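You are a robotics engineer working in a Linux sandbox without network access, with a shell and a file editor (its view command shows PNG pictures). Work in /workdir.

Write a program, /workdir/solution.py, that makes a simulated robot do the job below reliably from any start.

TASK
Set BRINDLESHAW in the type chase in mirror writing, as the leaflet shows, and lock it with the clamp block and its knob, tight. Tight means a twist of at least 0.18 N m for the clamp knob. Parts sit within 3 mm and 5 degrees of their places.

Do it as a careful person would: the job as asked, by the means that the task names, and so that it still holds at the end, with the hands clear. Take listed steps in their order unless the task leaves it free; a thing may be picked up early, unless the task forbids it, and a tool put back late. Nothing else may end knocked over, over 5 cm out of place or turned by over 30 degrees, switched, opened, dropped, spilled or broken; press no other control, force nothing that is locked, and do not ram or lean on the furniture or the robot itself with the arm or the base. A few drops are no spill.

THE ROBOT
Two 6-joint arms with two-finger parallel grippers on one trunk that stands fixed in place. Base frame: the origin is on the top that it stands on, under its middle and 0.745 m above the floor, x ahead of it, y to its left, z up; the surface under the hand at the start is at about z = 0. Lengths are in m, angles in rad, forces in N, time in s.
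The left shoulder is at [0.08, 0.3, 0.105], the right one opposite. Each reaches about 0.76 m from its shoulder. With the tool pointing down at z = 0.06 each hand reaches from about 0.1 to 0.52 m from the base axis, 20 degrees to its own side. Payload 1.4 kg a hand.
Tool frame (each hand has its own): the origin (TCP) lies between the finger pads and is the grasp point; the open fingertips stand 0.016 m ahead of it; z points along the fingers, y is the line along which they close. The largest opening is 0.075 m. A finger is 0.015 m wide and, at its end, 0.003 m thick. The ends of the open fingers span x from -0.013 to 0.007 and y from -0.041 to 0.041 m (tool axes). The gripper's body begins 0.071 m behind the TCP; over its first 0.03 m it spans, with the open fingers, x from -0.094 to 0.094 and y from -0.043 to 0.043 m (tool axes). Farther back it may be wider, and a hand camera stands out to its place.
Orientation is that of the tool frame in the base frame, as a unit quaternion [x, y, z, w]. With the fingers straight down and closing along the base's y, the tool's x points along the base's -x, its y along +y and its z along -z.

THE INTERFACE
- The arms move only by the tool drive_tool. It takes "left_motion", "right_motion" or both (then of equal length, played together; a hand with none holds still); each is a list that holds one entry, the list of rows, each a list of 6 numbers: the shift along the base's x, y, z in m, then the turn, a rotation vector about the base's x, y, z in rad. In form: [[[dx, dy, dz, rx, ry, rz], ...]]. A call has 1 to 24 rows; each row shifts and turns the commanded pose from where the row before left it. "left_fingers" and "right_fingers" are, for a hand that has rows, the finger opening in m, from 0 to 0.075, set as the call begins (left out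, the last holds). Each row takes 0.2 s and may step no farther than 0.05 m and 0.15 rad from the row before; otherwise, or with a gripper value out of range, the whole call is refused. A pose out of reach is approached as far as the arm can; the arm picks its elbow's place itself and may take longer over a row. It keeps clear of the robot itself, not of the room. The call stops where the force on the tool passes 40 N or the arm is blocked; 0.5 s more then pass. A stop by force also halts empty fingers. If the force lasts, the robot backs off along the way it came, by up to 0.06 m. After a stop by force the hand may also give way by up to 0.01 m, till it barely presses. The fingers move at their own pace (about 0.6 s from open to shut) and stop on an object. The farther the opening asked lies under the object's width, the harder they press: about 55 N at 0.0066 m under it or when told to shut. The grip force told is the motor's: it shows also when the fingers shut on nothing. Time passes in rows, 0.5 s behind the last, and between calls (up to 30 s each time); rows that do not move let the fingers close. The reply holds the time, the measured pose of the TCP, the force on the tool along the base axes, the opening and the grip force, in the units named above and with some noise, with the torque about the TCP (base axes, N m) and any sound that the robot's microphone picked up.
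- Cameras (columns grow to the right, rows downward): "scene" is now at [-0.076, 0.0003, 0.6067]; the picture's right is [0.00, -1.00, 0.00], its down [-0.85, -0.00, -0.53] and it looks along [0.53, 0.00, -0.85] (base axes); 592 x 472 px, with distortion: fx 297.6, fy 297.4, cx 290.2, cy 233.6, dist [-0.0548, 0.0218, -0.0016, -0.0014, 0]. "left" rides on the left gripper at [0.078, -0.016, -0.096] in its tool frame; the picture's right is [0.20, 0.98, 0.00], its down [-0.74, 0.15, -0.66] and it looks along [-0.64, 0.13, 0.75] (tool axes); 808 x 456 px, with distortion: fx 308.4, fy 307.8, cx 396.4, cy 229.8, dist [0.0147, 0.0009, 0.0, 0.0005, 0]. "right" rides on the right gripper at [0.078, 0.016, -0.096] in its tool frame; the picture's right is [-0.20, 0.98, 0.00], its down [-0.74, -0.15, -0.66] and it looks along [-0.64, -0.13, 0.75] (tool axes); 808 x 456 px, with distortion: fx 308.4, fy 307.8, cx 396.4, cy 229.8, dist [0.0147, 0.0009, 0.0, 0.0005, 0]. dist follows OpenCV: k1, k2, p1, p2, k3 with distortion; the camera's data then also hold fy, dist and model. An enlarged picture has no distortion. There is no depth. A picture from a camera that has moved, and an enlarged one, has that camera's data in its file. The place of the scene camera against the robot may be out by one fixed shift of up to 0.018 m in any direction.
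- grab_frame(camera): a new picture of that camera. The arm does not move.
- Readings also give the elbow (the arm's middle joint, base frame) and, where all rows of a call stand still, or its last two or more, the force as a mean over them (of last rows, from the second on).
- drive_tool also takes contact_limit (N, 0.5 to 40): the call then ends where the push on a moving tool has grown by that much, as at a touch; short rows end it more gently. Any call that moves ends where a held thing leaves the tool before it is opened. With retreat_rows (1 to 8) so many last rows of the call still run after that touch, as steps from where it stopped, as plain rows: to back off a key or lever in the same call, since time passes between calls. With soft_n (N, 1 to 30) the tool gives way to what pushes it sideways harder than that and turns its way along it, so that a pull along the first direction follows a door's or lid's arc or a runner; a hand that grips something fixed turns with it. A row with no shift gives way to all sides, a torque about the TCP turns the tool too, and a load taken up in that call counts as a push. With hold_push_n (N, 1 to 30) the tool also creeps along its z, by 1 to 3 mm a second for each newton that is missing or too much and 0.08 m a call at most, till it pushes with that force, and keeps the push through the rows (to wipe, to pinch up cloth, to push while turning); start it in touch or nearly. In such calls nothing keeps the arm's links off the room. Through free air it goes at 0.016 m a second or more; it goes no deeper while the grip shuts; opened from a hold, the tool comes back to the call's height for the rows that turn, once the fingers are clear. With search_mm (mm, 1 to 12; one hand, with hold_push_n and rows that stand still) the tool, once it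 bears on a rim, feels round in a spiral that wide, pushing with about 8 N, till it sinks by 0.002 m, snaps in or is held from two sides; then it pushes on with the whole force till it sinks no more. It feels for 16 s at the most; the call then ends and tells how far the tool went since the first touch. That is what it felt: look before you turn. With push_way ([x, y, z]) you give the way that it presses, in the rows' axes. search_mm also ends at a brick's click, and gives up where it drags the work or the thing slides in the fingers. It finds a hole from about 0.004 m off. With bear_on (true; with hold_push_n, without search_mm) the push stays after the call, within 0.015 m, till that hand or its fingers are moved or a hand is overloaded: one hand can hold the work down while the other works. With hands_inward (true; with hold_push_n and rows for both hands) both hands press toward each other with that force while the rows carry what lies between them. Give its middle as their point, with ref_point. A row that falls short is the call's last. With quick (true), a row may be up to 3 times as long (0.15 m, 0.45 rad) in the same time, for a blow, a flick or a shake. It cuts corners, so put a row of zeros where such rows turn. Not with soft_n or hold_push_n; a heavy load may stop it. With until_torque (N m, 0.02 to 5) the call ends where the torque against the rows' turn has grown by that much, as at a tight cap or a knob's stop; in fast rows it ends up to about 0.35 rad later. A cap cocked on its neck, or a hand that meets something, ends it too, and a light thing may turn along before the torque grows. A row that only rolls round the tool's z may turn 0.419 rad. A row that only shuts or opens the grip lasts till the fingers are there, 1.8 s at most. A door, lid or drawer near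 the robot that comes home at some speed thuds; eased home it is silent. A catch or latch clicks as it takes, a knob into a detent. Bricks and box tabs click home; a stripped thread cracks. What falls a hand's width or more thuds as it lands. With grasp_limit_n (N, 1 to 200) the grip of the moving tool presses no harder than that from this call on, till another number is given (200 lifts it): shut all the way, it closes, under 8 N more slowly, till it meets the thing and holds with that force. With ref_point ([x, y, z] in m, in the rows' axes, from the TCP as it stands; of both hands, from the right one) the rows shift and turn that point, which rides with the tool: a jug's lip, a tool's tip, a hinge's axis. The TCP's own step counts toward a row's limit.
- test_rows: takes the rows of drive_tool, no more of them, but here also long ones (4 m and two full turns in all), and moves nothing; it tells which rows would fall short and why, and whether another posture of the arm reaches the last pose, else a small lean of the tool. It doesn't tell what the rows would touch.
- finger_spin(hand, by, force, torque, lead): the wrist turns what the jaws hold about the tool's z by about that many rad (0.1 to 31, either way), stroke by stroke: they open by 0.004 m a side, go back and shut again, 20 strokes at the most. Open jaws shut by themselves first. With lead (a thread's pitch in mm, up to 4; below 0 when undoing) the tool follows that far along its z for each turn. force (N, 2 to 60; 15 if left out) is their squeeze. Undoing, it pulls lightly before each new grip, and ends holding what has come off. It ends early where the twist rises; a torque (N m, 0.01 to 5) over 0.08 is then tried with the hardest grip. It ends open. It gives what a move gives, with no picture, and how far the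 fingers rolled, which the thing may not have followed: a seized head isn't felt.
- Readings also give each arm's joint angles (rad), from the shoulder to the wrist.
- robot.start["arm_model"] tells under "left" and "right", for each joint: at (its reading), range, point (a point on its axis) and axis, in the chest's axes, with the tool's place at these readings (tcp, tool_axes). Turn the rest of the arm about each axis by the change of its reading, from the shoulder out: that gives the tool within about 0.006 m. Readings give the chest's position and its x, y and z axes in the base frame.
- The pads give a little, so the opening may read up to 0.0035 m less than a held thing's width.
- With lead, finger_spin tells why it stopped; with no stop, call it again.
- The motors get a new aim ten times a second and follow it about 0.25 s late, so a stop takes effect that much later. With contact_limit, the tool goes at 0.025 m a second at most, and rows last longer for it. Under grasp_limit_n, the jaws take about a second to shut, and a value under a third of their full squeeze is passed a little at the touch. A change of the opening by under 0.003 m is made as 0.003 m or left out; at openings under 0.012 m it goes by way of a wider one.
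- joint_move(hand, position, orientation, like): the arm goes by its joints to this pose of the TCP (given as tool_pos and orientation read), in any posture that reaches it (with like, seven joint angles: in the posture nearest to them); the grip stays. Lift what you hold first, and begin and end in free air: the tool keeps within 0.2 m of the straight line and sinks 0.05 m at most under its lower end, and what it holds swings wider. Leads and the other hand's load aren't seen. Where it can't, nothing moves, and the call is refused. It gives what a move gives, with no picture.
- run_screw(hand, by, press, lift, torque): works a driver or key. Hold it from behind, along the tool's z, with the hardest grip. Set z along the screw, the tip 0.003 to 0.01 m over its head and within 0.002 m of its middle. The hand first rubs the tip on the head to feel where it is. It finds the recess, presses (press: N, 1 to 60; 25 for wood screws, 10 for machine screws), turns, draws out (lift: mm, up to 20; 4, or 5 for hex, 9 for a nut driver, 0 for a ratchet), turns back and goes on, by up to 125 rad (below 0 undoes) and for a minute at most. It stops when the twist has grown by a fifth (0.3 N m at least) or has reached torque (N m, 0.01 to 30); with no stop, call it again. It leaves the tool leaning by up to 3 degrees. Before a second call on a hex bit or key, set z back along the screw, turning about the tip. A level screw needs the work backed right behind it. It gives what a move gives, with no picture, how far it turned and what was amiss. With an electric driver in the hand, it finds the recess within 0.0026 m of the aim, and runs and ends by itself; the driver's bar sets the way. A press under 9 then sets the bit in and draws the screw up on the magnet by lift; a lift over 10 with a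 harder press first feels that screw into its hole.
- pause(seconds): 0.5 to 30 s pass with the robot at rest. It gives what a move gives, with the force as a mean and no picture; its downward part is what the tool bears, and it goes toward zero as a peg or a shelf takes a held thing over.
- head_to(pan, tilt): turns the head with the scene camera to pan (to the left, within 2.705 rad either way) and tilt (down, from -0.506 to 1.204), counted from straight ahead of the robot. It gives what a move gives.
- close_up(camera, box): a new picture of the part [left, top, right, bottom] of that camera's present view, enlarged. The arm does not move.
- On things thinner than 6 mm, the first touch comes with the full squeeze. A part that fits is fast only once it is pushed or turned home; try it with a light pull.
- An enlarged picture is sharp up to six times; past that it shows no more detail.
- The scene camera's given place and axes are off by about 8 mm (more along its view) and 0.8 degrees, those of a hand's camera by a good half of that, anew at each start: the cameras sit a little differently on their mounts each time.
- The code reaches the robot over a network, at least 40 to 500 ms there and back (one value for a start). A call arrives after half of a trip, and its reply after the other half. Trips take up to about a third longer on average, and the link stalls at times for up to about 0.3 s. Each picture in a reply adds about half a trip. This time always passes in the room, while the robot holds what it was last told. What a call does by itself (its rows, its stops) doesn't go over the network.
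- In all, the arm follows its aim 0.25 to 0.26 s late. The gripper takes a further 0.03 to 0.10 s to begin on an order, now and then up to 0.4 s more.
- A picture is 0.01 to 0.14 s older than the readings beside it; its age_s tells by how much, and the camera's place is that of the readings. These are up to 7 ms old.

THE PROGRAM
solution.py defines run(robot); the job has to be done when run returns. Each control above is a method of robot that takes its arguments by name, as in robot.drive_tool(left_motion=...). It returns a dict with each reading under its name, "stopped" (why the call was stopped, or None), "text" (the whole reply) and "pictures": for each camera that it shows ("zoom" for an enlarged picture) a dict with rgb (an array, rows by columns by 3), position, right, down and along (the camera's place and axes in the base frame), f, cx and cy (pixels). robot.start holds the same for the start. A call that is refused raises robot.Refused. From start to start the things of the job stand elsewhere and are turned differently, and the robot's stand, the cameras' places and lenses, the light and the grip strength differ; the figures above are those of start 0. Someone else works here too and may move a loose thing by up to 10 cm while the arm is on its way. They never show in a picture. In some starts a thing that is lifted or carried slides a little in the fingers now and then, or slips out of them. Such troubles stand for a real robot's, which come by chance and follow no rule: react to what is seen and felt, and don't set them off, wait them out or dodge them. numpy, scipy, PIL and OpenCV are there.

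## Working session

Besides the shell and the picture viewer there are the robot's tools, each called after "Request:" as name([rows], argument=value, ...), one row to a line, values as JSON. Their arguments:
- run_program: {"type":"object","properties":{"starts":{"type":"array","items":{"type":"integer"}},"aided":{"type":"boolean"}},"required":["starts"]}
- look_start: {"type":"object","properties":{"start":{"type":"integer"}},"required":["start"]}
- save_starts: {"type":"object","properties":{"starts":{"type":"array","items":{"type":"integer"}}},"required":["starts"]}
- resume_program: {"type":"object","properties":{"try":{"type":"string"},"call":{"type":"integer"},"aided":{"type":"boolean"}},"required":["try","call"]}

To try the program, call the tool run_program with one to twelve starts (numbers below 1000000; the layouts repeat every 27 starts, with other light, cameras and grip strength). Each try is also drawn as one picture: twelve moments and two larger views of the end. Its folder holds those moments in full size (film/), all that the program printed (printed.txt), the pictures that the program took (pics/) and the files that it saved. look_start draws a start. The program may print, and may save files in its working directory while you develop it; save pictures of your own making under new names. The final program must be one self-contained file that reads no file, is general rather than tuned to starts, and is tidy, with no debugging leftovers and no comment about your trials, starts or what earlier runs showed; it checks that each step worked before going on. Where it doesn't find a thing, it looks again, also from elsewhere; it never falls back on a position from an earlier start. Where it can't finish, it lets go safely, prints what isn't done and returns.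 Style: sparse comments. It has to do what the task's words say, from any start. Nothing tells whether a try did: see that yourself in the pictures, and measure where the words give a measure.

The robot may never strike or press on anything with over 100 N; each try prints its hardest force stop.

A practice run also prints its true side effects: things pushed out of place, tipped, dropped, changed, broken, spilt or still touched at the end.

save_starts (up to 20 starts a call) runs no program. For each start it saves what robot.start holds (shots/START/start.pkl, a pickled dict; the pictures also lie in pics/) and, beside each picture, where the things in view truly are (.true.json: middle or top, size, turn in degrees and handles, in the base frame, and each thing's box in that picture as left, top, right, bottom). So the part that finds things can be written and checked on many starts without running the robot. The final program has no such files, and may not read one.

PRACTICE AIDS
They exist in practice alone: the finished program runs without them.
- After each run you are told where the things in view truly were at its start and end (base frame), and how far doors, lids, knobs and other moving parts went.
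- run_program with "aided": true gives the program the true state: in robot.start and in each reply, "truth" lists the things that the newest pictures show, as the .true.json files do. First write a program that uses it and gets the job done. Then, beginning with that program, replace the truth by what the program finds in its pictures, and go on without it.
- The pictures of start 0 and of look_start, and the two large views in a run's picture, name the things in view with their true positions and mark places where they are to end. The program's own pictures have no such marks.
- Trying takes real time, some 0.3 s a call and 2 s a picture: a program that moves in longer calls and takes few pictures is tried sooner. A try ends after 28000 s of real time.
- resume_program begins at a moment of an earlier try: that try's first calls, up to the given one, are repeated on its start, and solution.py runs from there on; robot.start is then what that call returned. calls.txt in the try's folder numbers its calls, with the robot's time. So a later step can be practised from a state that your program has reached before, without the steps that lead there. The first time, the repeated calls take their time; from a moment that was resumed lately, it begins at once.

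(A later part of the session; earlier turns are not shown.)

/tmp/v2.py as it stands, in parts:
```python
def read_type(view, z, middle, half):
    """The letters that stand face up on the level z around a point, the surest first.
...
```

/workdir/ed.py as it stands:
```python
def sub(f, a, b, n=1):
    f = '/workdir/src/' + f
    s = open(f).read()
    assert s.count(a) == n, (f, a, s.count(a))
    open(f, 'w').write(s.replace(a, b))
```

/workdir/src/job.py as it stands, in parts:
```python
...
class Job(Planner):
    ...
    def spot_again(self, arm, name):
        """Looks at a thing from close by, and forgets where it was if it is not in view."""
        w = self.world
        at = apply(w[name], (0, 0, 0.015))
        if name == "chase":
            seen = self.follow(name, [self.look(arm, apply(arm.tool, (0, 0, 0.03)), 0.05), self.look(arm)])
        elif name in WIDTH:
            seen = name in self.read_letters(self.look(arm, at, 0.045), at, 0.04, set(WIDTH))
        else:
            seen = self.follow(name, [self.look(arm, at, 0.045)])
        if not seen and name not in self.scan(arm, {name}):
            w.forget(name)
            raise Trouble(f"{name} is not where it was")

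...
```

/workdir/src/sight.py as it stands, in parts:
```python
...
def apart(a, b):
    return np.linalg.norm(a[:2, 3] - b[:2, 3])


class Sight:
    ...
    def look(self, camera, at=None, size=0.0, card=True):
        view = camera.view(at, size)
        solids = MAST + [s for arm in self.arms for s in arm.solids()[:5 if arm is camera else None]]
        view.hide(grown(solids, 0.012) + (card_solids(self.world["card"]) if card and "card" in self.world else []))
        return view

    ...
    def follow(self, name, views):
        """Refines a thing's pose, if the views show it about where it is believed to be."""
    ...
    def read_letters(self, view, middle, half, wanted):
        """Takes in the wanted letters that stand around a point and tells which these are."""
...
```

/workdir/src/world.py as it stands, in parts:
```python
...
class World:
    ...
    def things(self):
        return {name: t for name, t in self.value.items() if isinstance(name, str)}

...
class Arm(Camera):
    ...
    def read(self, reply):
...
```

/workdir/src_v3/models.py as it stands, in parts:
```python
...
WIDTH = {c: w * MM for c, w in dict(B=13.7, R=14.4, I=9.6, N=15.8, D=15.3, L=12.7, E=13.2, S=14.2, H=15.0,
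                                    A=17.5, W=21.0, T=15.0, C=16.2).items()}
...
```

```bash
cd /workdir && cat src/sight.py src/plan.py; cat /tmp/v2.py
```

```text
HALF_TURN = pose(r=(0, 0, math.pi))
TRAY_FLOOR = 4 * MM
SYMMETRIC = "IHSN"
SPOTTERS = {"chase": (spot_chase, 0.13), "block": (spot_block, 0.06), "knob": (spot_knob, 0.045)}
EVERYTHING = {*WIDTH, *SPOTTERS, "card"}
SPOT_ERROR = {"chase": (0.012, 0.005, 0.05), "card": (0.015, 0.015, 0.04), "block": (0.005, 0.004, 0.1),
              "knob": (0.004, 0.004, 0.08)}
# Places that are lighter on a part than on the same part turned by half a turn.
LIGHT_MARKS = {"block": np.column_stack([ring(-HOLE_X, 1.5 * MM, 6), np.full(6, BLOCK[2])]),
               "chase": np.vstack([np.linspace((STUD_X, 0, 0.026), (STUD_X, 0, 0.038), 12),
                                   np.linspace((-0.03, -0.029, FLOOR), (0.03, -0.029, FLOOR), 12)])}


def apart(a, b):
    return np.linalg.norm(a[:2, 3] - b[:2, 3])


class Sight:
    """Finds and follows the things in the pictures of all three cameras."""

    def __init__(self, robot):
        self.robot, self.world = robot, World()
        self.head = Head(robot, self.world)
        self.arms = [Arm(robot, self.world, hand) for hand in SIDE]
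        self.row, self.facing, self.clutter = {}, {}, []

    def parts_in_row(self):
        return {name: self.world["chase"] @ t for name, t in self.row.items()} if "chase" in self.world else {}

    def look(self, camera, at=None, size=0.0, card=True):
        view = camera.view(at, size)
        solids = MAST + [s for arm in self.arms for s in arm.solids()[:5 if arm is camera else None]]
        view.hide(grown(solids, 0.012) + (card_solids(self.world["card"]) if card and "card" in self.world else []))
        return view

    def covers(self, camera, name):
        """The solids that may cover a thing."""
        w, solids = self.world, []
        if "chase" in w and name != "card":
            solids += [s for part, t in self.parts_in_row().items() for s in solids_of(part, t)]
            if name == "chase":
                solids += [s for part, t in w.things().items() if part != name and t[2, 3] > FLOOR / 2 for s in solids_of(part, t)]
            else:
                solids += solids_of("chase", w["chase"])[1:]
        if camera in self.arms and camera.holds not in (None, name):
            solids += solids_of(camera.holds, camera.tool @ camera.in_hand)
        return grown(solids, 0.5 * MM)

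    def fit(self, views, name, t, cov, pivot=(0, 0, 0)):
        anchor = self.world["chase"] if name == "chase" and name in self.world else t
        covers = [(inv(anchor) @ frame, low, high) for frame, low, high in self.covers(views[0].camera, name)]

        def model(eye):
            e = edges_of(name, eye)
            return e[~shadowed(e[:, :3] + (eye - e[:, :3]) * 0.004, eye, covers)]
        fit = track(views, model, t, cov, pivot, 60)
        show(name, views, model, fit.pose)
        return fit

    def grounded(self, view, name, t):
        """The pose of a thing that shows at t, moved along the line of sight onto what it stands on."""
        if name in ("chase", "card"):
            return pose((*t[:2, 3], 0), (0, 0, yaw_of(t)))
        size = size_of(name)
        top = view.project(apply(t, (0, 0, size[2])))

        def on(z):
            return pose((*view.on_level(top, z + size[2])[0, :2], z), (0, 0, yaw_of(t)))
        if "chase" in self.world:
            levels = [(FLOOR, 0, CHANNEL_END, 4 * MM), (WALL_TOP, 0, CHASE_END, WALL_OUT + 3 * MM), (FLOOR, 0, CHASE_END, CHASE_SIDE)]
            for z, x, along, across in [(STUD_TOP - 3 * MM, STUD_X, 5 * MM, 5 * MM)] * (name == "knob") + levels:
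                p = apply(inv(self.world["chase"]), on(z)[:3, 3])
                if abs(p[0] - x) < along and abs(p[1]) < across:
                    return on(z)
        return on(TRAY_FLOOR * (self.wood_around(view, t, max(size) / 2 + 0.01) > 0.5))

    def take_in(self, view, name, fit):
        w, camera = self.world, view.camera
        if name == "card":
            fit = fit._replace(info=np.linalg.solve(np.eye(6) + 100 * fit.info @ w.NOISE, fit.info), pull=np.zeros(6))
        if name == "knob" and name in w:
            w.value[name] = w[name] @ pose(r=(0, 0, yaw_of(inv(w[name]) @ fit.pose)))
            w.loosen(name, [0, 0, 0, 0, 0, 0.1])
        if name not in w or w.surprise(camera, name, fit) > 40:
            note("NEW" if name not in w else f"MOVED {w.surprise(camera, name, fit):.0f}", name)
            w.put(name, self.grounded(view, name, fit.pose), standing(0.05, 0.3))
        w.observe(camera, name, fit)
        self.facing[name] = yaw_of(w[name])
        check(camera, name, w)

    def follow(self, name, views):
        """Refines a thing's pose, if the views show it about where it is believed to be."""
        w, camera = self.world, views[0].camera
        fit = self.fit(views, name, w[name], 2 * w.seen_from(camera, w[name], name)[1])
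        note("follow", name, round(fit.support, 2), fit.count, difference(w[name], fit.pose, np.zeros(3)) * U)
        if fit.support < 0.52 or fit.count < 30:
            return False
        self.take_in(views[0], name, fit)
        return True

    def verify(self, name, t, views):
        """The fit of a thing that was spotted at t, or None if its edges are not there."""
        camera, t = views[0].camera, self.grounded(views[0], name, t)
        cov = self.world.seen_from(camera, t)[1]
        along, across, turn = SPOT_ERROR.get(name, (0.001, 0.001, 0.06))
        ray = apply(inv(t), camera.eye[:3, 3])
        ray = np.r_[ray / ray[2], 0, 0, 0]
        cov = np.diag([along ** 2, across ** 2, 1e-7, cov[3, 3], cov[4, 4], turn ** 2]) + cov[2, 2] * np.outer(ray, ray)
        if name == "chase" and self.row and math.cos(yaw_of(t) - self.facing[name]) < 0:
            t, cov = t @ HALF_TURN, cov * np.outer(*[(-1, -1, 1, -1, -1, 1)] * 2)
        fit = self.fit(views, name, t, cov)
        if name in LIGHT_MARKS and fit.support > 0.4 and not (name == "chase" and self.row):
            contrast = self.mark_contrast(views, name, fit.pose)
            note("contrast", round(float(contrast), 2))
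            if abs(contrast) < 0.2:
                return None
            if contrast < 0:
                fit = self.fit(views, name, fit.pose @ HALF_TURN, np.diag(np.diag(cov)) / 4)
        note("verify", camera.name, name, round(fit.support, 2), fit.count, difference(t, fit.pose, np.zeros(3)) * U)
        return fit if fit.support > (0.55 if name in WIDTH else 0.6) and fit.count >= 30 else None

    def confirm(self, name, t, views):
        fit = self.verify(name, t, views)
        if fit:
            self.take_in(views[0], name, fit)
        return bool(fit)

    @staticmethod
    def mark_contrast(views, name, t):
        """Above zero if a part lies the way round that t has it."""
        points = np.array([apply(t, LIGHT_MARKS[name]), apply(t @ HALF_TURN, LIGHT_MARKS[name])])
        for view in views:
            rgb, seen = view.colours(points)
            if seen.all(0).sum() >= 6:
                light = np.log(rgb[:, seen.all(0), 0] + 20)
                return (light[0] - light[1]).mean()
        return 0.0

    @staticmethod
    def wood_around(view, t, radius):
        rgb, seen = view.colours(apply(t, np.column_stack([ring(0, radius, 36), np.zeros(36)]))[None])
        return ((rgb[..., 0] > 1.45 * rgb[..., 2]) & seen).sum() / max(seen.sum(), 1)

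    def read_letters(self, view, middle, half, wanted):
        """Takes in the wanted letters that stand around a point and tells which these are."""
        w, eye, fits = self.world, view.eye, {}
        found = read_type(view, TRAY_FLOOR, middle, half)
        turns = [np.exp(1j * yaw_of(t)) for score, ((letter, t), *_) in found if score > 0.6 and letter not in SYMMETRIC + "C"]
        for score, readings in found:
            at = self.grounded(view, *readings[0])
            if not wanted & dict(readings).keys() or any(apart(at, t) < 0.007 for t in self.parts_in_row().values()):
                continue
            tries = []
            for letter, t in readings:
                if letter in SYMMETRIC:
                    if letter not in self.facing and not turns:
                        break
                    if math.cos(yaw_of(t) - self.facing.get(letter, np.angle(sum(turns)))) < 0:
                        t = t @ HALF_TURN
                fit = self.verify(letter, t, [view])
                if fit:
                    tries.append((fit.support, letter, fit))
            if not tries:
                continue
            _, letter, fit = max(tries)
            doubted = (letter in w and apart(w[letter], at) > 0.05
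                       or any(apart(at, t) < 0.015 for other, t in w.things().items() if other != letter))
            if letter in wanted and letter not in self.row and not (doubted and score < 0.7):
                fits.setdefault(letter, fit)
        for letter, fit in fits.items():
            self.take_in(view, letter, fit._replace(pose=view.eye @ inv(eye) @ fit.pose))
        return set(fits)

    def scan(self, camera, wanted):
        """Looks for things all over a camera's view and tells which of them it saw."""
        view, seen = self.look(camera, card="card" not in wanted), set()
        if "card" in wanted:
            if camera is self.head and any(self.confirm("card", t, [view]) for _, t in spot_card(view)):
                seen.add("card")
            if "card" in self.world:
                view.hide(card_solids(self.world["card"]))
        for name, (spot, size) in SPOTTERS.items():
            if name in wanted and any(self.confirm(name, t, [self.look(camera, t[:3, 3], size), view])
                                      for _, t in spot(view)[:2]):
                seen.add(name)
        if wanted & set(WIDTH):
            for middle, half in spot_warm(view)[:5]:
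                seen |= self.read_letters(self.look(camera, middle, half + 0.015), middle, half, wanted - seen)
        return seen

    def sight_held(self, arm, view, scales=(1, 3, 6)):
        """Refines where the held part sits in the hand; False if it is not seen there."""
        name, t, across, best = arm.holds, arm.tool @ arm.in_hand, abs(arm.in_hand[1, 1]) < 0.5, 0.45
        for scale in takewhile(lambda _: best < 0.65, scales):
            spread = np.array([0.8 * MM * scale, 0.5 * MM, 0.8 * MM * scale, 0.01, 0.03 * scale, 0.01])
            if name == "knob":
                spread[[1, 3, 5]] = spread[0], spread[4], 0.1
            elif across:
                spread = spread[[1, 0, 2, 4, 3, 5]]
            fit = self.fit([view], name, t, np.diag(spread) ** 2, (0, 0, 0.017))
            note("held", name, scale, round(fit.support, 2), fit.count, difference(t, fit.pose, np.zeros(3)) * U)
            if fit.support > best + 0.01 * (scale - 1) and fit.count >= 20:
                best, arm.in_hand = fit.support, inv(arm.tool) @ fit.pose
        return best > 0.45


GRIP_LOW = 11.9 * MM
CARRY = 0.054
FINGER_SIDE = np.vstack([np.linspace(a, b, 25) for a, b in (((7, 0, -8), (7, 0, 16)), ((7, 0, 16), (-5.3, 0, 16)),
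                                                             ((-5.3, 0, 16), (-25, 0, -8)))]) * MM
# Turn about the part's z, lean about the closing line, and how little that way of holding is liked.
SETTING_GRIPS = ((0, 0, 0), (0, -0.18, 0.1), (0, 0.2, 0.3), (0, -0.35, 0.3), (math.pi, -0.35, 0.6), (math.pi, -0.2, 1.2))
KNOB_LEANS = (0, -0.3, 0.3)
MOVING_GRIPS = tuple((turn, lean, 0.3 + abs(lean)) for turn in np.arange(4) * math.pi / 2 for lean in (0, -0.35, 0.3))


def finger_reach(t, top):
    """The fingers' lowest point in a part's frame, and from where to where along x they reach below top."""
    p = apply(t, FINGER_SIDE)
    low = p[p[:, 2] < max(top, p[:, 2].min() + MM)]
    return p[:, 2].min(), low[:, 0].min(), low[:, 0].max()


@lru_cache(None)
def grasp(name, turn, lean, setting):
    """The tool in a part's frame. For setting, the fingers keep clear of the part's neighbour in the row."""
    t = pose(r=rot((0, 0, turn * setting)) @ rot((math.pi, 0, 0)) @ rot((0, lean, 0)))
    low = KNOB_NECK if name == "knob" else GRIP_LOW if setting else 9 * MM
    t[2, 3] = low - finger_reach(t, 0)[0]
    _, back, front = finger_reach(t, min(size_of(name)[2], SHOULDER))
    if name != "knob" or lean:
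        t[0, 3] = -(back + front) / 2
    if name != "knob" and setting:
        t[0, 3] = min(t[0, 3], size_of(name)[0] / 2 - front - 1.3 * MM)
    return t if setting else pose(r=(0, 0, turn)) @ t


def grips(name, setting):
    if name == "knob":
        table = [(turn, lean, abs(lean)) for turn in np.arange(12) * math.pi / 6 for lean in KNOB_LEANS]
    else:
        table = SETTING_GRIPS if setting else [g for g in MOVING_GRIPS if name != "block" or abs(math.sin(g[0])) < 0.5]
    return [(grasp(name, turn, lean, setting), cost) for turn, lean, cost in table]


def width_in(name, g):
    return 2 * KNOB_R if name == "knob" else np.abs(g[:2, 1]) @ size_of(name)[:2]


def cheapest(ways):
    return sorted(ways, key=lambda way: way[0])


def carried(t):
    return lift(max(CARRY - t[2, 3], 0.035)) @ t


def perch(hand, heading, radius=0.2, z=0.155):
    a = SIDE[hand] * heading
    return pose((0.06 + radius * math.cos(a), 0.3 * SIDE[hand] + radius * math.sin(a), z),
                rot((0, 0, a)) @ rot((0, math.pi, 0)))


class Planner(Sight):
    """Chooses grips, places and ways that the arms can take without touching anything."""
    MARGIN = 0.012

    def other(self, arm):
        return self.arms[arm is self.arms[0]]

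    def fixtures(self):
        return MAST + (card_solids(self.world["card"]) if "card" in self.world else [])

    def clearance(self, arm, q, opening, solids):
        own = arm.solids(q, opening)
        return min(distance(points_of(own[1:]), solids), distance(points_of(own[6:]), own[:3]) + 0.004)

    def rest(self, arm):
        """Joints at which an arm is out of the other's way."""
        choices = [arm.joints(perch(arm.name, heading)) for heading in (0.9, 1.3, 0.5, 0.1)]
        return next((q for q in choices if self.clearance(arm, q, 0.04, self.fixtures()) > 0.03), choices[-1])

    def strain(self, arm, t):
        """How near a tool pose takes an arm to its limits: 0 with room to spare, None beyond them."""
        q = arm.joints(t)
        room = min((q - Q_LOW).min(), (Q_HIGH - q).min(), (q[2] - 0.45) / 2)
        return None if room < 0.06 else max(0.25 - room, 0) * 4 + max(0.8 - q[2], 0) * 5

    def effort(self, arm, t, g, solids, opening):
        """The cost of holding a part at t by the grip g and of lifting it from there, or None if it cannot be done."""
        tools = [t @ g, carried(t) @ g]
        strains = [self.strain(arm, tool) for tool in tools]
        if None in strains:
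            return None
        room = min(self.clearance(arm, arm.joints(tool), opening, solids) for tool in tools)
        return None if room < self.MARGIN - 0.004 else max(strains) + 40 * max(0.03 - room, 0)

    def surroundings(self, arm):
        other = self.other(arm)
        return self.fixtures() + other.solids(self.rest(other), 0.04)

    def can_reach(self, arm, t, room):
        return self.strain(arm, t) is not None and self.clearance(arm, arm.joints(t), 0.075, self.surroundings(arm)) > room

    def neighbours(self, name):
        things = {**self.world.things(), **self.parts_in_row()}
        return [s for other, t in things.items() if other != name for s in solids_of(other, t)]

    def crowding(self, arm, name, g):
        """A cost for open fingers that would come down on or near other things."""
        tool, width = self.world[name] @ g, width_in(name, g)
        tips = [apply(tool, FINGER_SIDE + (0, s * (width / 2 + y), 0)) for s in (1, -1) for y in (0.003, 0.01, 0.017)]
        roots = points_of(arm.solids(arm.joints(tool), width + 0.016)[-3:-1])
        return 1000 * max(0.0015 - distance(np.vstack([*tips, roots]), self.neighbours(name)), 0)

    def ways_to_hold(self, name, t, setting):
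        """(cost, arm, grip) for all that can take a part at t, the cheapest first."""
        found = []
        for arm in self.arms:
            solids = self.surroundings(arm)
            for g, cost in grips(name, setting):
                effort = self.effort(arm, t, g, solids, width_in(name, g) + 0.016)
                if effort is not None:
                    found.append((cost + effort, arm, g))
        return cheapest(found)

    def arc(self, arm, at, g):
        """(cost, first, last): the headings between which an arm can best turn the knob at a place, clockwise."""
        solids, step, best = self.surroundings(arm), math.pi / 18, None
        efforts = [self.effort(arm, pose(at, (0, 0, -k * step)), g, solids, 0.045) for k in range(36)]
        for k in range(36):
            span = list(takewhile(lambda effort: effort is not None, (efforts[(k + j) % 36] for j in range(14))))
            for n in range(4, len(span) + 1):
                way = max(span[:n]) + 2.5 / (n - 1), -k * step, -(k + n - 1) * step
                best = min(best or way, way)
        return best

    def spots(self, name, near):
        """Free places on the top, the nearest to a point first."""
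        hull = cv2.convexHull(np.float32([t[:2, 3] for t in self.world.things().values()] + self.clutter + [(0.06, 0.3), (0.06, -0.3)]))
        solids = self.neighbours(name) + MAST + [(pose((0.06, y, 0)), (-0.06, -0.11, 0), (0.06, 0.11, 0.1)) for y in (-0.3, 0.3)]
        grid = np.stack(np.meshgrid(np.arange(-0.1, 0.5, 0.02), np.arange(-0.6, 0.61, 0.02)), -1).reshape(-1, 2)
        room = 0.03 + size_of(name)[0] / 2
        for xy in grid[np.argsort(np.linalg.norm(grid - near, axis=1))]:
            if (cv2.pointPolygonTest(hull, tuple(map(float, xy)), True) > 0.01
                    and distance(np.array([(*xy, 0.01)]), solids) > room
                    and all(np.linalg.norm(xy - at) > room for at in self.clutter)):
                yield xy

    def relay(self, name, arm, g, onward, near):
        """(cost, pose) of a place where an arm can put a part down for one of the onward ways to take it up."""
        solids = {a: self.surroundings(a) for a in self.arms}
        opening, best = width_in(name, g) + 0.016, None
        for count, xy in enumerate(self.spots(name, near)):
            for yaw in np.arange(12) * math.pi / 6:
                t = pose((*xy, 0), (0, 0, yaw))
                if self.strain(arm, t @ g) is None:
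                    continue
                for cost, taker, h in onward:
                    if self.strain(taker, t @ h) is None or best and cost > best[0]:
                        continue
                    efforts = self.effort(arm, t, g, solids[arm], opening), self.effort(taker, t, h, solids[taker], opening)
                    if None not in efforts:
                        total = cost + sum(efforts) + np.linalg.norm(xy - near)
                        best = min(best or (total, t), (total, t), key=lambda b: b[0])
            if best and (best[0] < onward[0][0] + 0.35 or count > 30):
                break
        return best

    def path(self, arm, a, b):
        """Joint steps from a to b on which the tool does not sag."""
        ends = [forward(arm.name, q + arm.error) for q in (a, b)]
        steps = []
        for s in np.linspace(0, 1, int(np.abs(b - a).max() / 0.07) + 2)[1:]:
            q = a + s * (b - a)
            t = forward(arm.name, q + arm.error)
            level = inverse(arm.name, lift(max(ends[0][2, 3] + s * (ends[1] - ends[0])[2, 3] - t[2, 3], 0)) @ t)
            if np.abs(level - arm.error - q).max() < 0.5:
                q = np.clip(level - arm.error, np.minimum(Q_LOW + 0.02, q), np.maximum(Q_HIGH - 0.02, q))
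            steps.append(q)
        return steps

    def route(self, arm, goal):
        """Joint steps to the goal: straight if that is free, otherwise by two trees that grow from both ends."""
        solids = self.fixtures() + self.other(arm).solids()
        opening = max(arm.opening, 0.045)
        need = min(0.025, *(self.clearance(arm, q, opening, solids) - 0.002 for q in (arm.q, goal)))

        def free_steps(a, b):
            return list(takewhile(lambda q: self.clearance(arm, q, opening, solids) > need, self.path(arm, a, b)))

        def joined(a, b):
            return len(free_steps(a, b)) == len(self.path(arm, a, b))
        rng, ways = np.random.default_rng(0), [[[arm.q]], [[goal]]]
        stops = [arm.q, goal] if joined(arm.q, goal) else None
        for k in range(300):
            if stops:
                break
            q = inverse(arm.name, perch(arm.name, 0, rng.uniform(0.12, 0.33), rng.uniform(0.075, 0.16)))
            q[0] = rng.uniform(min(arm.q[0], goal[0]) - 0.6, max(arm.q[0], goal[0]) + 0.6)
            q[5] = rng.uniform(-1.9, 1.9)
            if (q < Q_LOW + 0.06).any() or (q > Q_HIGH - 0.06).any():
                continue
            ends = []
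            for tree in ways[::1 - 2 * (k % 2)]:
                way = min(tree, key=lambda way: np.linalg.norm((way[-1] - q) * (1, 1, 1, 1, 1, 0.4)))
                steps = free_steps(way[-1], q)
                if not steps:
                    break
                tree.append(way + steps[-1:])
                ends.append(tree[-1])
                if len(ends) == 2 and np.abs(steps[-1] - q).max() < 1e-3:
                    first, second = ends[::1 - 2 * (k % 2)]
                    stops = first + second[-2::-1]
                q = steps[-1]
        if not stops:
            raise Trouble(f"no free way for the {arm.name} arm")
        steps, k = [], 0
        while k < len(stops) - 1:
            j = next(j for j in range(len(stops) - 1, k, -1) if j == k + 1 or joined(stops[k], stops[j]))
            steps, k = steps + self.path(arm, stops[k], stops[j]), j
        note("route", arm.name, len(stops) - 2, len(steps), round(need, 3))
        return steps
def read_type(view, z, middle, half):
    """The letters that stand face up on the level z around a point, the surest first.

    Each comes with its score and with one or two readings (letter, pose).
    """
    g = Ground(view, z + FACE, MM, middle, half + 0.02, 1.5)
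    red, blue = np.sqrt(g.rgb[..., 0] + 10), np.sqrt(g.rgb[..., 2] + 10)
    red_ground, blue_ground = (cv2.morphologyEx(image, cv2.MORPH_OPEN, cv2.getStructuringElement(cv2.MORPH_ELLIPSE, (7, 7)))
                               for image in (red, blue))
    ink = np.maximum(blue - blue_ground, 0.7 * (red - red_ground) * (red_ground < 11.5)) * g.seen
    dense = cv2.GaussianBlur(ink, (0, 0), 4.5)
    dense[:20], dense[-20:], dense[:, :20], dense[:, -20:] = 0, 0, 0, 0
    tops = np.argwhere((dense == cv2.dilate(dense, np.ones((13, 13)))) & (dense > 0.9))
    names, inks, masks = type_patterns()
    found = []
    for i, j in sorted(tops, key=lambda p: -dense[tuple(p)])[:16]:
        score = 1.0
        for image in (ink, red - 11):
            cuts = np.lib.stride_tricks.sliding_window_view(image[i - 20:i + 21, j - 20:j + 21], (29, 29)).reshape(169, -1)
            energy = np.maximum(cuts ** 2 @ masks - (cuts @ masks) ** 2 / masks.sum(0), 0)
            match = np.maximum(cuts @ inks, 1e-3)
            score = score * match / np.sqrt(energy + 100) * (match / match.max()) ** 0.3
        best, readings = score.max(0), {}
        for n in takewhile(lambda n: best[n] > max(0.8 * best.max(), 0.36) and len(readings) < 2, np.argsort(-best)):
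            v, u = np.add(divmod(score[:, n].argmax(), 13), (i - 6, j - 6))
            if g.seen[v - 14:v + 15, u - 14:u + 15].ravel()[masks[:, n] > 0].mean() < 0.9:
                break
            readings.setdefault(names[n][0], pose((*(g.low + MM * np.array([u, v])), z), (0, 0, names[n][1])))
        if readings and best.max() > 0.42:
            found.append((best.max(), list(readings.items())))
    return sorted(found, key=lambda f: -f[0])
```

```bash
cd /workdir && cat src/devlog.py; cat an26.py; cat replay.py; cat ed.py
```

```text
import pickle as _pickle, time as _time
np.set_printoptions(precision=4, suppress=True, linewidth=170)


class _Logged:
    """Development only: records every call and reply."""
    def __init__(self, robot):
        self._r = robot
        self.start = robot.start
        self.Refused = robot.Refused
        self._f = open("log.pkl", "wb")
        self.n = 0
        self.truth = {}
        self._put("start", {}, robot.start)

    def _put(self, name, args, r):
        for t in r.get("truth") or []:
            self.truth[t["name"]] = t
        lite = {k: v for k, v in r.items() if k != "pictures"}
        lite["pictures"] = {c: {k: v for k, v in p.items() if k != "rgb"} for c, p in (r.get("pictures") or {}).items()}
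        _pickle.dump((self.n, name, args, lite), self._f)
        self._f.flush()

    def note(self, tag, **kw):
        _pickle.dump((self.n, "note", dict(tag=tag, **kw), {}), self._f)
        self._f.flush()

    def __getattr__(self, name):
        fn = getattr(self._r, name)
        def call(**kw):
            r = fn(**kw)
            self.n += 1
            self._put(name, kw, r)
            return r
        return call


_run = run


def run(robot):
    t0 = _time.time()
    lg = _Logged(robot)
    globals()["LOG"] = lg
    try:
        _run(lg)
    except Exception as e:
        import traceback
        traceback.print_exc(file=_notes)
        _notes.flush()
        print("CRASH", repr(e)[:200])
    finally:
        print("real seconds", round(_time.time() - t0), "cpu", round(_time.process_time()), "calls", lg.n, "troubles at", _troubles)


U = np.array([1e3, 1e3, 1e3, 57.3, 57.3, 57.3])
_notes = open("notes.txt", "w")


_troubles = []


def note(*a):
    if a[0] == "TROUBLE":
        _troubles.append(LOG.n)
    print(LOG.n, *[np.array2string(np.asarray(v), precision=1, floatmode="fixed") if isinstance(v, (np.ndarray, list)) else v for v in a], file=_notes, flush=True)


def show(tag, views, model, t):
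    for k, v in enumerate(views):
        im = np.ascontiguousarray(v.rgb[:, :, ::-1].astype(np.uint8))
        if v.hidden is not None:
            cv2.drawContours(im, cv2.findContours((v.hidden > 0.5).astype(np.uint8), cv2.RETR_LIST, cv2.CHAIN_APPROX_SIMPLE)[0], -1, (255, 0, 255), 1)
        e = model(apply(inv(t), v.eye[:3, 3]))
        for u in v.project(apply(t, e[:, :3])):
            if abs(u).max() < 3000:
                cv2.circle(im, tuple(np.round(u * 8).astype(int).tolist()), 10, (0, 255, 0), -1, cv2.LINE_AA, 3)
        cv2.imwrite(f"fit_{LOG.n:04d}_{tag}_{k}.jpg", im)


def _short(n):
    n = n.split()
    return n[1].upper() if n[0] == "letter" else n[0] if n[-1] == "tray" else {"leaflet": "card"}.get(n[-1], n[-1])


def true_pose(name):
    for n, t in LOG.truth.items():
        if _short(n) == name:
            return pose((*t["centre"][:2], t["foot_top_z"][0]), (0, 0, math.radians(t["yaw"])))


def check(camera, name, w):
    t = true_pose(name)
    if t is not None:
        d = difference(t, w[name], np.zeros(3)) * U
        note("   truth", name, d[[0, 1, 2, 5]], "WRONG" if np.abs(d[:2]).max() > 45 or (abs(d[5]) > 10 and name != "knob") else "")


def state():
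    return str([(t["yaw"], t["centre"]) for n, t in LOG.truth.items() if "knob" in n or "chase" in n])


def devend(job):
    if "chase" in job.world:
        job.head.turn(math.atan2(job.world["chase"][1, 3], job.world["chase"][0, 3]))
        job.look(job.head)
# true places of the parts in the chase at the end of runs
import sys
exec(open('dev.py').read())
WORD="BRINDLESHAW"
def design(name):
    if name=='block': return STUD_X-HOLE_X
    if name=='knob': return STUD_X
    k=WORD.index(name); return CHANNEL_END-0.0003*(k+1)-sum(WIDTH[c] for c in WORD[:k])-WIDTH[name]/2
for d in sorted(glob.glob(sys.argv[1]+'*'),key=lambda s:int(s.split('start')[1])):
    T={}; Z={}
    for n,name,args,r in load(d):
        tr={short(t['name']):t for t in r.get('truth') or []}
        if 'chase' in tr: C=tpose(tr['chase'])
        for k,t in tr.items(): T[k]=tpose(t)
    C=T['chase']; s=''
    for p in [*WORD,'block','knob']:
        if p in T:
            t=inv(C)@T[p]; e=(t[0,3]-design(p))*1e3
            s+=f" {p[0]}{e:+.1f}" if abs(e)<9 and abs(t[1,3])<0.01 else f" {p[0]} -- "
            if abs(e)<9 and p!='knob' and abs(math.atan2(t[1,0],t[0,0]))>0.05: s+='(%.0f)'%math.degrees(math.atan2(t[1,0],t[0,0]))
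    print(d[-7:],s,'knob z %.0f'%(T['knob'][2,3]*1e3) if 'knob' in T else '')
"""Replays a logged run through a solution file. usage: from replay import *; g=loadsol(path); replay(g,dir)"""
import os,sys,pickle,glob,numpy as np
from PIL import Image
class Diverged(BaseException): pass
class Fake:
    class Refused(Exception): pass
    def __init__(s,d,upto=10**9):
        s.d=d; s.calls=[]; s.upto=upto
        import devutil
        s.calls=[c for c in devutil.load(d) if c[1]!='note']
        s.k=0; s.truth={}; s.n=0; s.start=s.full(s.calls[0])
    def full(s,c):
        n,name,a,r=c; r=dict(r)
        for t in r.get('truth') or []: s.truth[t['name']]=t
        pics={}
        for cam,p in r['pictures'].items():
            pics[cam]=dict(p,rgb=p['rgb'])
        r['pictures']=pics
        return r
    def __getattr__(s,name):
        def call(**kw):
            s.k+=1
            if s.k>=len(s.calls) or s.k>s.upto: raise Diverged('end')
            c=s.calls[s.k]
            if c[1]!=name: raise Diverged(f'{s.k}: {name} vs {c[1]}')
            s.n=c[0]
            return s.full(c)
        return call
def loadsol(path,notes='/dev/null'):
    src=open(path).read().replace('open("notes.txt", "w")',f'open("{notes}", "w")')
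    g={'__name__':'sol'}; exec(compile(src,path,'exec'),g)
    g['show']=lambda *a:None
    return g
def replay(g,d,upto=10**9):
    r=Fake(d,upto); g['LOG']=r
    try: g['_run'](r)
    except Diverged as e: print(d,'diverged',e,file=sys.stderr)
    return r
def sub(f, a, b, n=1):
    f = '/workdir/src/' + f
    s = open(f).read()
    assert s.count(a) == n, (f, a, s.count(a))
    open(f, 'w').write(s.replace(a, b))
```

```bash
cd /workdir && cp -r src src_v4 && python3 - <<'E'
from ed import sub
s=open('src/find.py').read()
i=s.index('def read_type(')
open('src/find.py','w').write(s[:i]+open('/tmp/v2.py').read().rstrip()+'\n')

sub('job.py','''            seen = name in self.read_letters(self.look(arm, at, 0.045), at, 0.04, set(WIDTH))
''','''            view = self.look(arm, at, 0.045)
            seen = name in self.read_letters(view, at, 0.04, set(WIDTH))
            if not seen and not any(apart(w[name], t) < 0.012 for other, t in w.things().items() if other not in (name, "chase")):
                seen = self.follow(name, [view])
''')
E
cat an35.py; cat an36.py; ls cap; grep -n "chase" runs/018_start6/notes.txt | head -60
```

```text
"""Offline filter on captured events."""
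import pickle,glob,sys,math,numpy as np
for f in 'kin view track models solids find world'.split():
    exec(compile(open(f'src/{f}.py').read(),f'src/{f}.py','exec'))
np.set_printoptions(precision=1,suppress=True,linewidth=170,floatmode='fixed')
U=np.array([1e3]*3+[57.3]*3)
D={f[4:-4]:pickle.load(open(f,'rb'))[1] for f in sorted(glob.glob('cap/*.pkl'))}
def free(t,point):
    axes=t[:3,:3].T
    return np.vstack([axes,np.cross(axes,point-t[:3,3])]),np.vstack([0*axes,axes])
class XH(Head):
    def __init__(s,w):
        s.world,s.name=w,'scene'
        w.put(("head","shift"),np.zeros(6),[0.008]*3+[0.002]*3); w.put(("head","mount"),np.zeros(6),[0.006,0.006,0.012,0.014,0.014,0.014])
class XA(Arm):
    def __init__(s,w,h,P):
        s.world,s.name,s.P=w,h,P; s.q=None
        w.put((h,'offset'),*s.OFFSET.copy()); w.put((h,'play'),np.zeros(6),s.PLAY*P['play'])
        w.put((h,'lens'),np.zeros(6),[P['lt']]*3+[P['lr']]*3); w.put((h,'base'),np.zeros(6),[P['bt']]*3+[P['br']]*3)
        w.put((h,'slow'),np.zeros(6),s.PLAY*P['slow'])
    def rd(s,q):
        h,w,P=s.name,s.world,s.P
        moved=0 if s.q is None else np.linalg.norm(q-s.q); s.q=q
        keep=P['keep']*math.exp(-moved*P['dec'])
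        w.value[h,'play']*=keep; w.loosen((h,'play'),s.PLAY*P['play']*math.sqrt(1-keep**2),keep)
        keep=math.exp(-moved*P['sdec'])
        w.value[h,'slow']*=keep; w.loosen((h,'slow'),s.PLAY*P['slow']*math.sqrt(1-keep**2),keep)
        w.loosen((h,'offset'),s.PLAY*P['walk']*math.sqrt(moved))
    @property
    def error(s): return sum(s.world[s.name,k] for k in ('offset','play','slow'))
    @property
    def eye(s):
        l,b=s.world[s.name,'lens'],s.world[s.name,'base']; B=pose((0.06,0.3*SIDE[s.name],0))
        return B@pose(b[:3],b[3:])@inv(B)@s.tool@s.lens@pose(l[:3],l[3:])
    def errors(s,p):
        e=Arm.errors(s,p); e[s.name,'slow']=e[s.name,'play']
        e[s.name,'lens']=free(s.eye,p); e[s.name,'base']=free(pose((0.06,0.3*SIDE[s.name],0)),p)
        return e
BASE=dict(play=1,keep=0.85,dec=1,walk=0.15,lt=1e-5,lr=1e-5,bt=1e-5,br=1e-5,slow=1e-3,sdec=0.3,nt=0.25e-3,nr=0.003,cap=1)
def runf(E,P,verbose=False,limit=420):
    w=World(); w.NOISE=np.diag([P['nt']]*3+[P['nr']]*3)**2
    C={'scene':XH(w),'left':XA(w,'left',P),'right':XA(w,'right',P)}; out=[]
    for e in E[:limit]:
        if e[0]=='read': C[e[1]].rd(e[2])
        elif e[0]=='turn': w.loosen(("head","mount"),[0.001]*3+[0.003]*3)
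        elif e[0]=='forget': w.forget(e[1])
        else:
            _,cam,name,T,info,pull,lens,sup,n,true=e; c=C[cam]
            if name=='card' or name=='knob': continue
            if cam=='scene': c.told=lens
            else: c.lens=lens
            fit=Fit(c.eye@T,info,pull,sup,0); sur=None
            if name in w:
                sur=w.surprise(c,name,fit); S=w.seen_from(c,w[name],name)[1]
                d=difference(w[name],fit.pose,np.zeros(3))
                if np.abs(d[:3]).max()<0.04:
                    out.append((sur,np.linalg.slogdet(np.eye(6)+info@S)[1],cam,name,n))
                    if verbose and sur>25: print('  ',n,cam,name,round(sur),round(sup,2),d*U,np.sqrt(np.diag(S))*U)
            if sur is None or sur>40:
                z=0 if true is None or name not in WIDTH else 0.004*(true[2,3]>0.002) if true[2,3]<0.008 else FLOOR
                w.put(name,pose((*fit.pose[:2,3],z),(0,0,yaw_of(fit.pose))),standing(0.05,0.3))
            w.observe(c,name,fit)
    return out
def score(P,keys=None):
    o=[x for k,E in D.items() if k!='018_start6' for x in runf(E,P)]
    s=np.array([x[0] for x in o]); l=np.array([x[1] for x in o])
    return round(float((np.minimum(s,40)+l).mean()),3),round(float(np.median(s)),1),int((s>25).sum()),int((s>40).sum()),len(s)
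if __name__=='__main__':
    for k,E in D.items():
        print(k); runf(E,BASE,True,2000)
exec(open('an35.py').read().split("if __name__")[0])
import time
D.pop('016_start5')
t=time.time(); print('base',score(BASE),time.time()-t,flush=True)
for ch in eval(sys.argv[1]):
    print(ch,score({**BASE,**ch}),flush=True)
016_start0.pkl
016_start1.pkl
016_start11.pkl
016_start12.pkl
016_start2.pkl
016_start3.pkl
016_start4.pkl
016_start5.pkl
016_start6.pkl
016_start7.pkl
016_start8.pkl
016_start9.pkl
018_start1.pkl
018_start6.pkl
6:6 verify scene chase 0.82 1118 [  6.2  -9.1 -15.1   1.0  -0.9 179.2]
7:6 NEW chase
8:6    truth chase [ 0.6 -0.8 -0.1 -0.6] 
66:33 verify left chase 0.72 415 [  4.3  -3.4   9.3   0.3   1.2 176.8]
67:33    truth chase [-4.3  6.6  0.1  0.3] 
122:50 verify right chase 0.77 639 [ -9.4   4.3   4.1   0.3  -0.6 179.6]
123:50    truth chase [ 6.6  2.4  0.2 -2.0] 
137:59 verify scene chase 0.79 1120 [  3.5  -1.0  -3.0   0.2  -0.5 178.2]
138:59    truth chase [ 5.9  2.5 -0.0 -1.9] 
143:65 verify scene chase 0.81 1118 [  2.5  -5.8  -3.7   0.4  -0.4 178.2]
144:65    truth chase [ 5.8  2.6 -0.1 -1.9] 
149:71 verify scene chase 0.83 1077 [  0.2  -3.7  -0.2   0.2  -0.2 178.2]
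150:71    truth chase [ 5.8  2.6 -0.1 -1.9] 
227:241 follow chase 0.61 333 [ 6.4 -1.4 -3.0  0.2 -0.2  0.2]
228:241    truth chase [ 5.4 -0.4 -0.3 -1.4] 
233:245 follow chase 0.77 244 [ 2.2  0.2 -1.0  0.7 -0.6  0.0]
234:245    truth chase [ 4.9 -1.0 -0.4 -1.3] 
240:251 follow chase 0.78 231 [ 0.5  0.4 -1.3  0.3 -0.5 -0.0]
241:251    truth chase [ 4.6 -1.2 -0.4 -1.3] 
244:257 follow chase 0.67 240 [-1.4 -0.1 -0.7  0.0  0.0 -0.1]
245:257    truth chase [ 4.5 -1.3 -0.4 -1.3] 
269:272 follow chase 0.76 265 [ 0.8  1.8 -0.7  0.3 -0.3  0.1]
270:272    truth chase [ 4.7 -0.5 -0.8 -1.3] 
276:277 follow chase 0.8 251 [ 1.3  0.7 -0.8  0.3 -0.2 -0.1]
277:277    truth chase [ 4.7 -0.6 -0.8 -1.3] 
282:282 follow chase 0.8 243 [ 0.7  0.4 -0.3  0.2 -0.2  0.0]
283:282    truth chase [ 4.6 -0.7 -0.8 -1.3] 
289:287 follow chase 0.81 248 [ 0.4 -0.0 -0.2  0.2 -0.2  0.1]
290:287    truth chase [ 4.5 -0.7 -0.8 -1.3] 
293:293 follow chase 0.68 230 [-2.8  0.2 -0.7  0.0  0.3  0.0]
294:293    truth chase [ 4.5 -0.8 -0.8 -1.3] 
312:306 follow chase 0.75 323 [-3.1  0.4 -1.4 -0.2  0.0 -0.1]
313:306    truth chase [ 4.0 -0.9 -0.9 -1.3] 
320:312 follow chase 0.7 240 [-0.1  0.2 -0.7  0.0 -0.1 -0.2]
321:312    truth chase [ 4.0 -1.0 -0.9 -1.3] 
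326:316 follow chase 0.71 250 [-0.3 -0.3 -0.4 -0.1 -0.1  0.1]
327:316    truth chase [ 4.0 -1.0 -0.9 -1.3] 
332:321 follow chase 0.74 235 [-0.4  0.1 -0.2 -0.0  0.0 -0.1]
333:321    truth chase [ 4.0 -1.0 -0.9 -1.3] 
336:327 follow chase 0.74 538 [-2.4  0.5 -0.3  0.2  0.2 -0.3]
337:327    truth chase [ 3.9 -1.0 -0.9 -1.3] 
363:349 follow chase 0.65 324 [-6.2 -3.6  2.2 -1.2  0.7 -0.4]
364:349    truth chase [ 3.2 -1.5 -0.9 -1.3] 
371:355 follow chase 0.72 234 [-0.9 -1.8  0.6 -0.9 -0.2 -0.2]
372:355    truth chase [ 3.0 -1.7 -0.9 -1.3] 
376:358 follow chase 0.76 239 [-1.6 -0.4  0.2 -0.4 -0.1 -0.0]
377:358    truth chase [ 2.7 -1.7 -0.9 -1.3] 
388:374 follow chase 0.71 641 [ 5.1 -0.5  0.3 -0.1 -1.0 -0.5]
389:374    truth chase [ 2.9 -1.7 -0.9 -1.3] 
410:389 follow chase 0.73 351 [ 0.6  0.9 -0.2 -0.4  0.0 -0.8]
411:389    truth chase [ 3.7 -1.9 -1.1 -1.4] 
420:395 follow chase 0.67 288 [ 1.2 -2.2  0.6 -0.7  0.3 -0.0]
421:395    truth chase [ 3.9 -1.9 -1.0 -1.4] 
428:400 follow chase 0.68 269 [-6.0 -1.0  0.9 -0.5  0.9  0.1]
429:400    truth chase [ 3.7 -2.0 -1.1 -1.4] 
433:403 follow chase 0.7 278 [-2.1 -0.8  0.5 -0.4  0.3 -0.1]
434:403    truth chase [ 3.6 -2.0 -1.1 -1.4] 
440:408 follow chase 0.69 282 [-2.1 -0.7  0.6 -0.4  0.3 -0.0]
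441:408    truth chase [ 3.5 -2.0 -1.1 -1.3] 
447:413 follow chase 0.7 273 [-1.9 -0.9  0.5 -0.4  0.3 -0.1]
```

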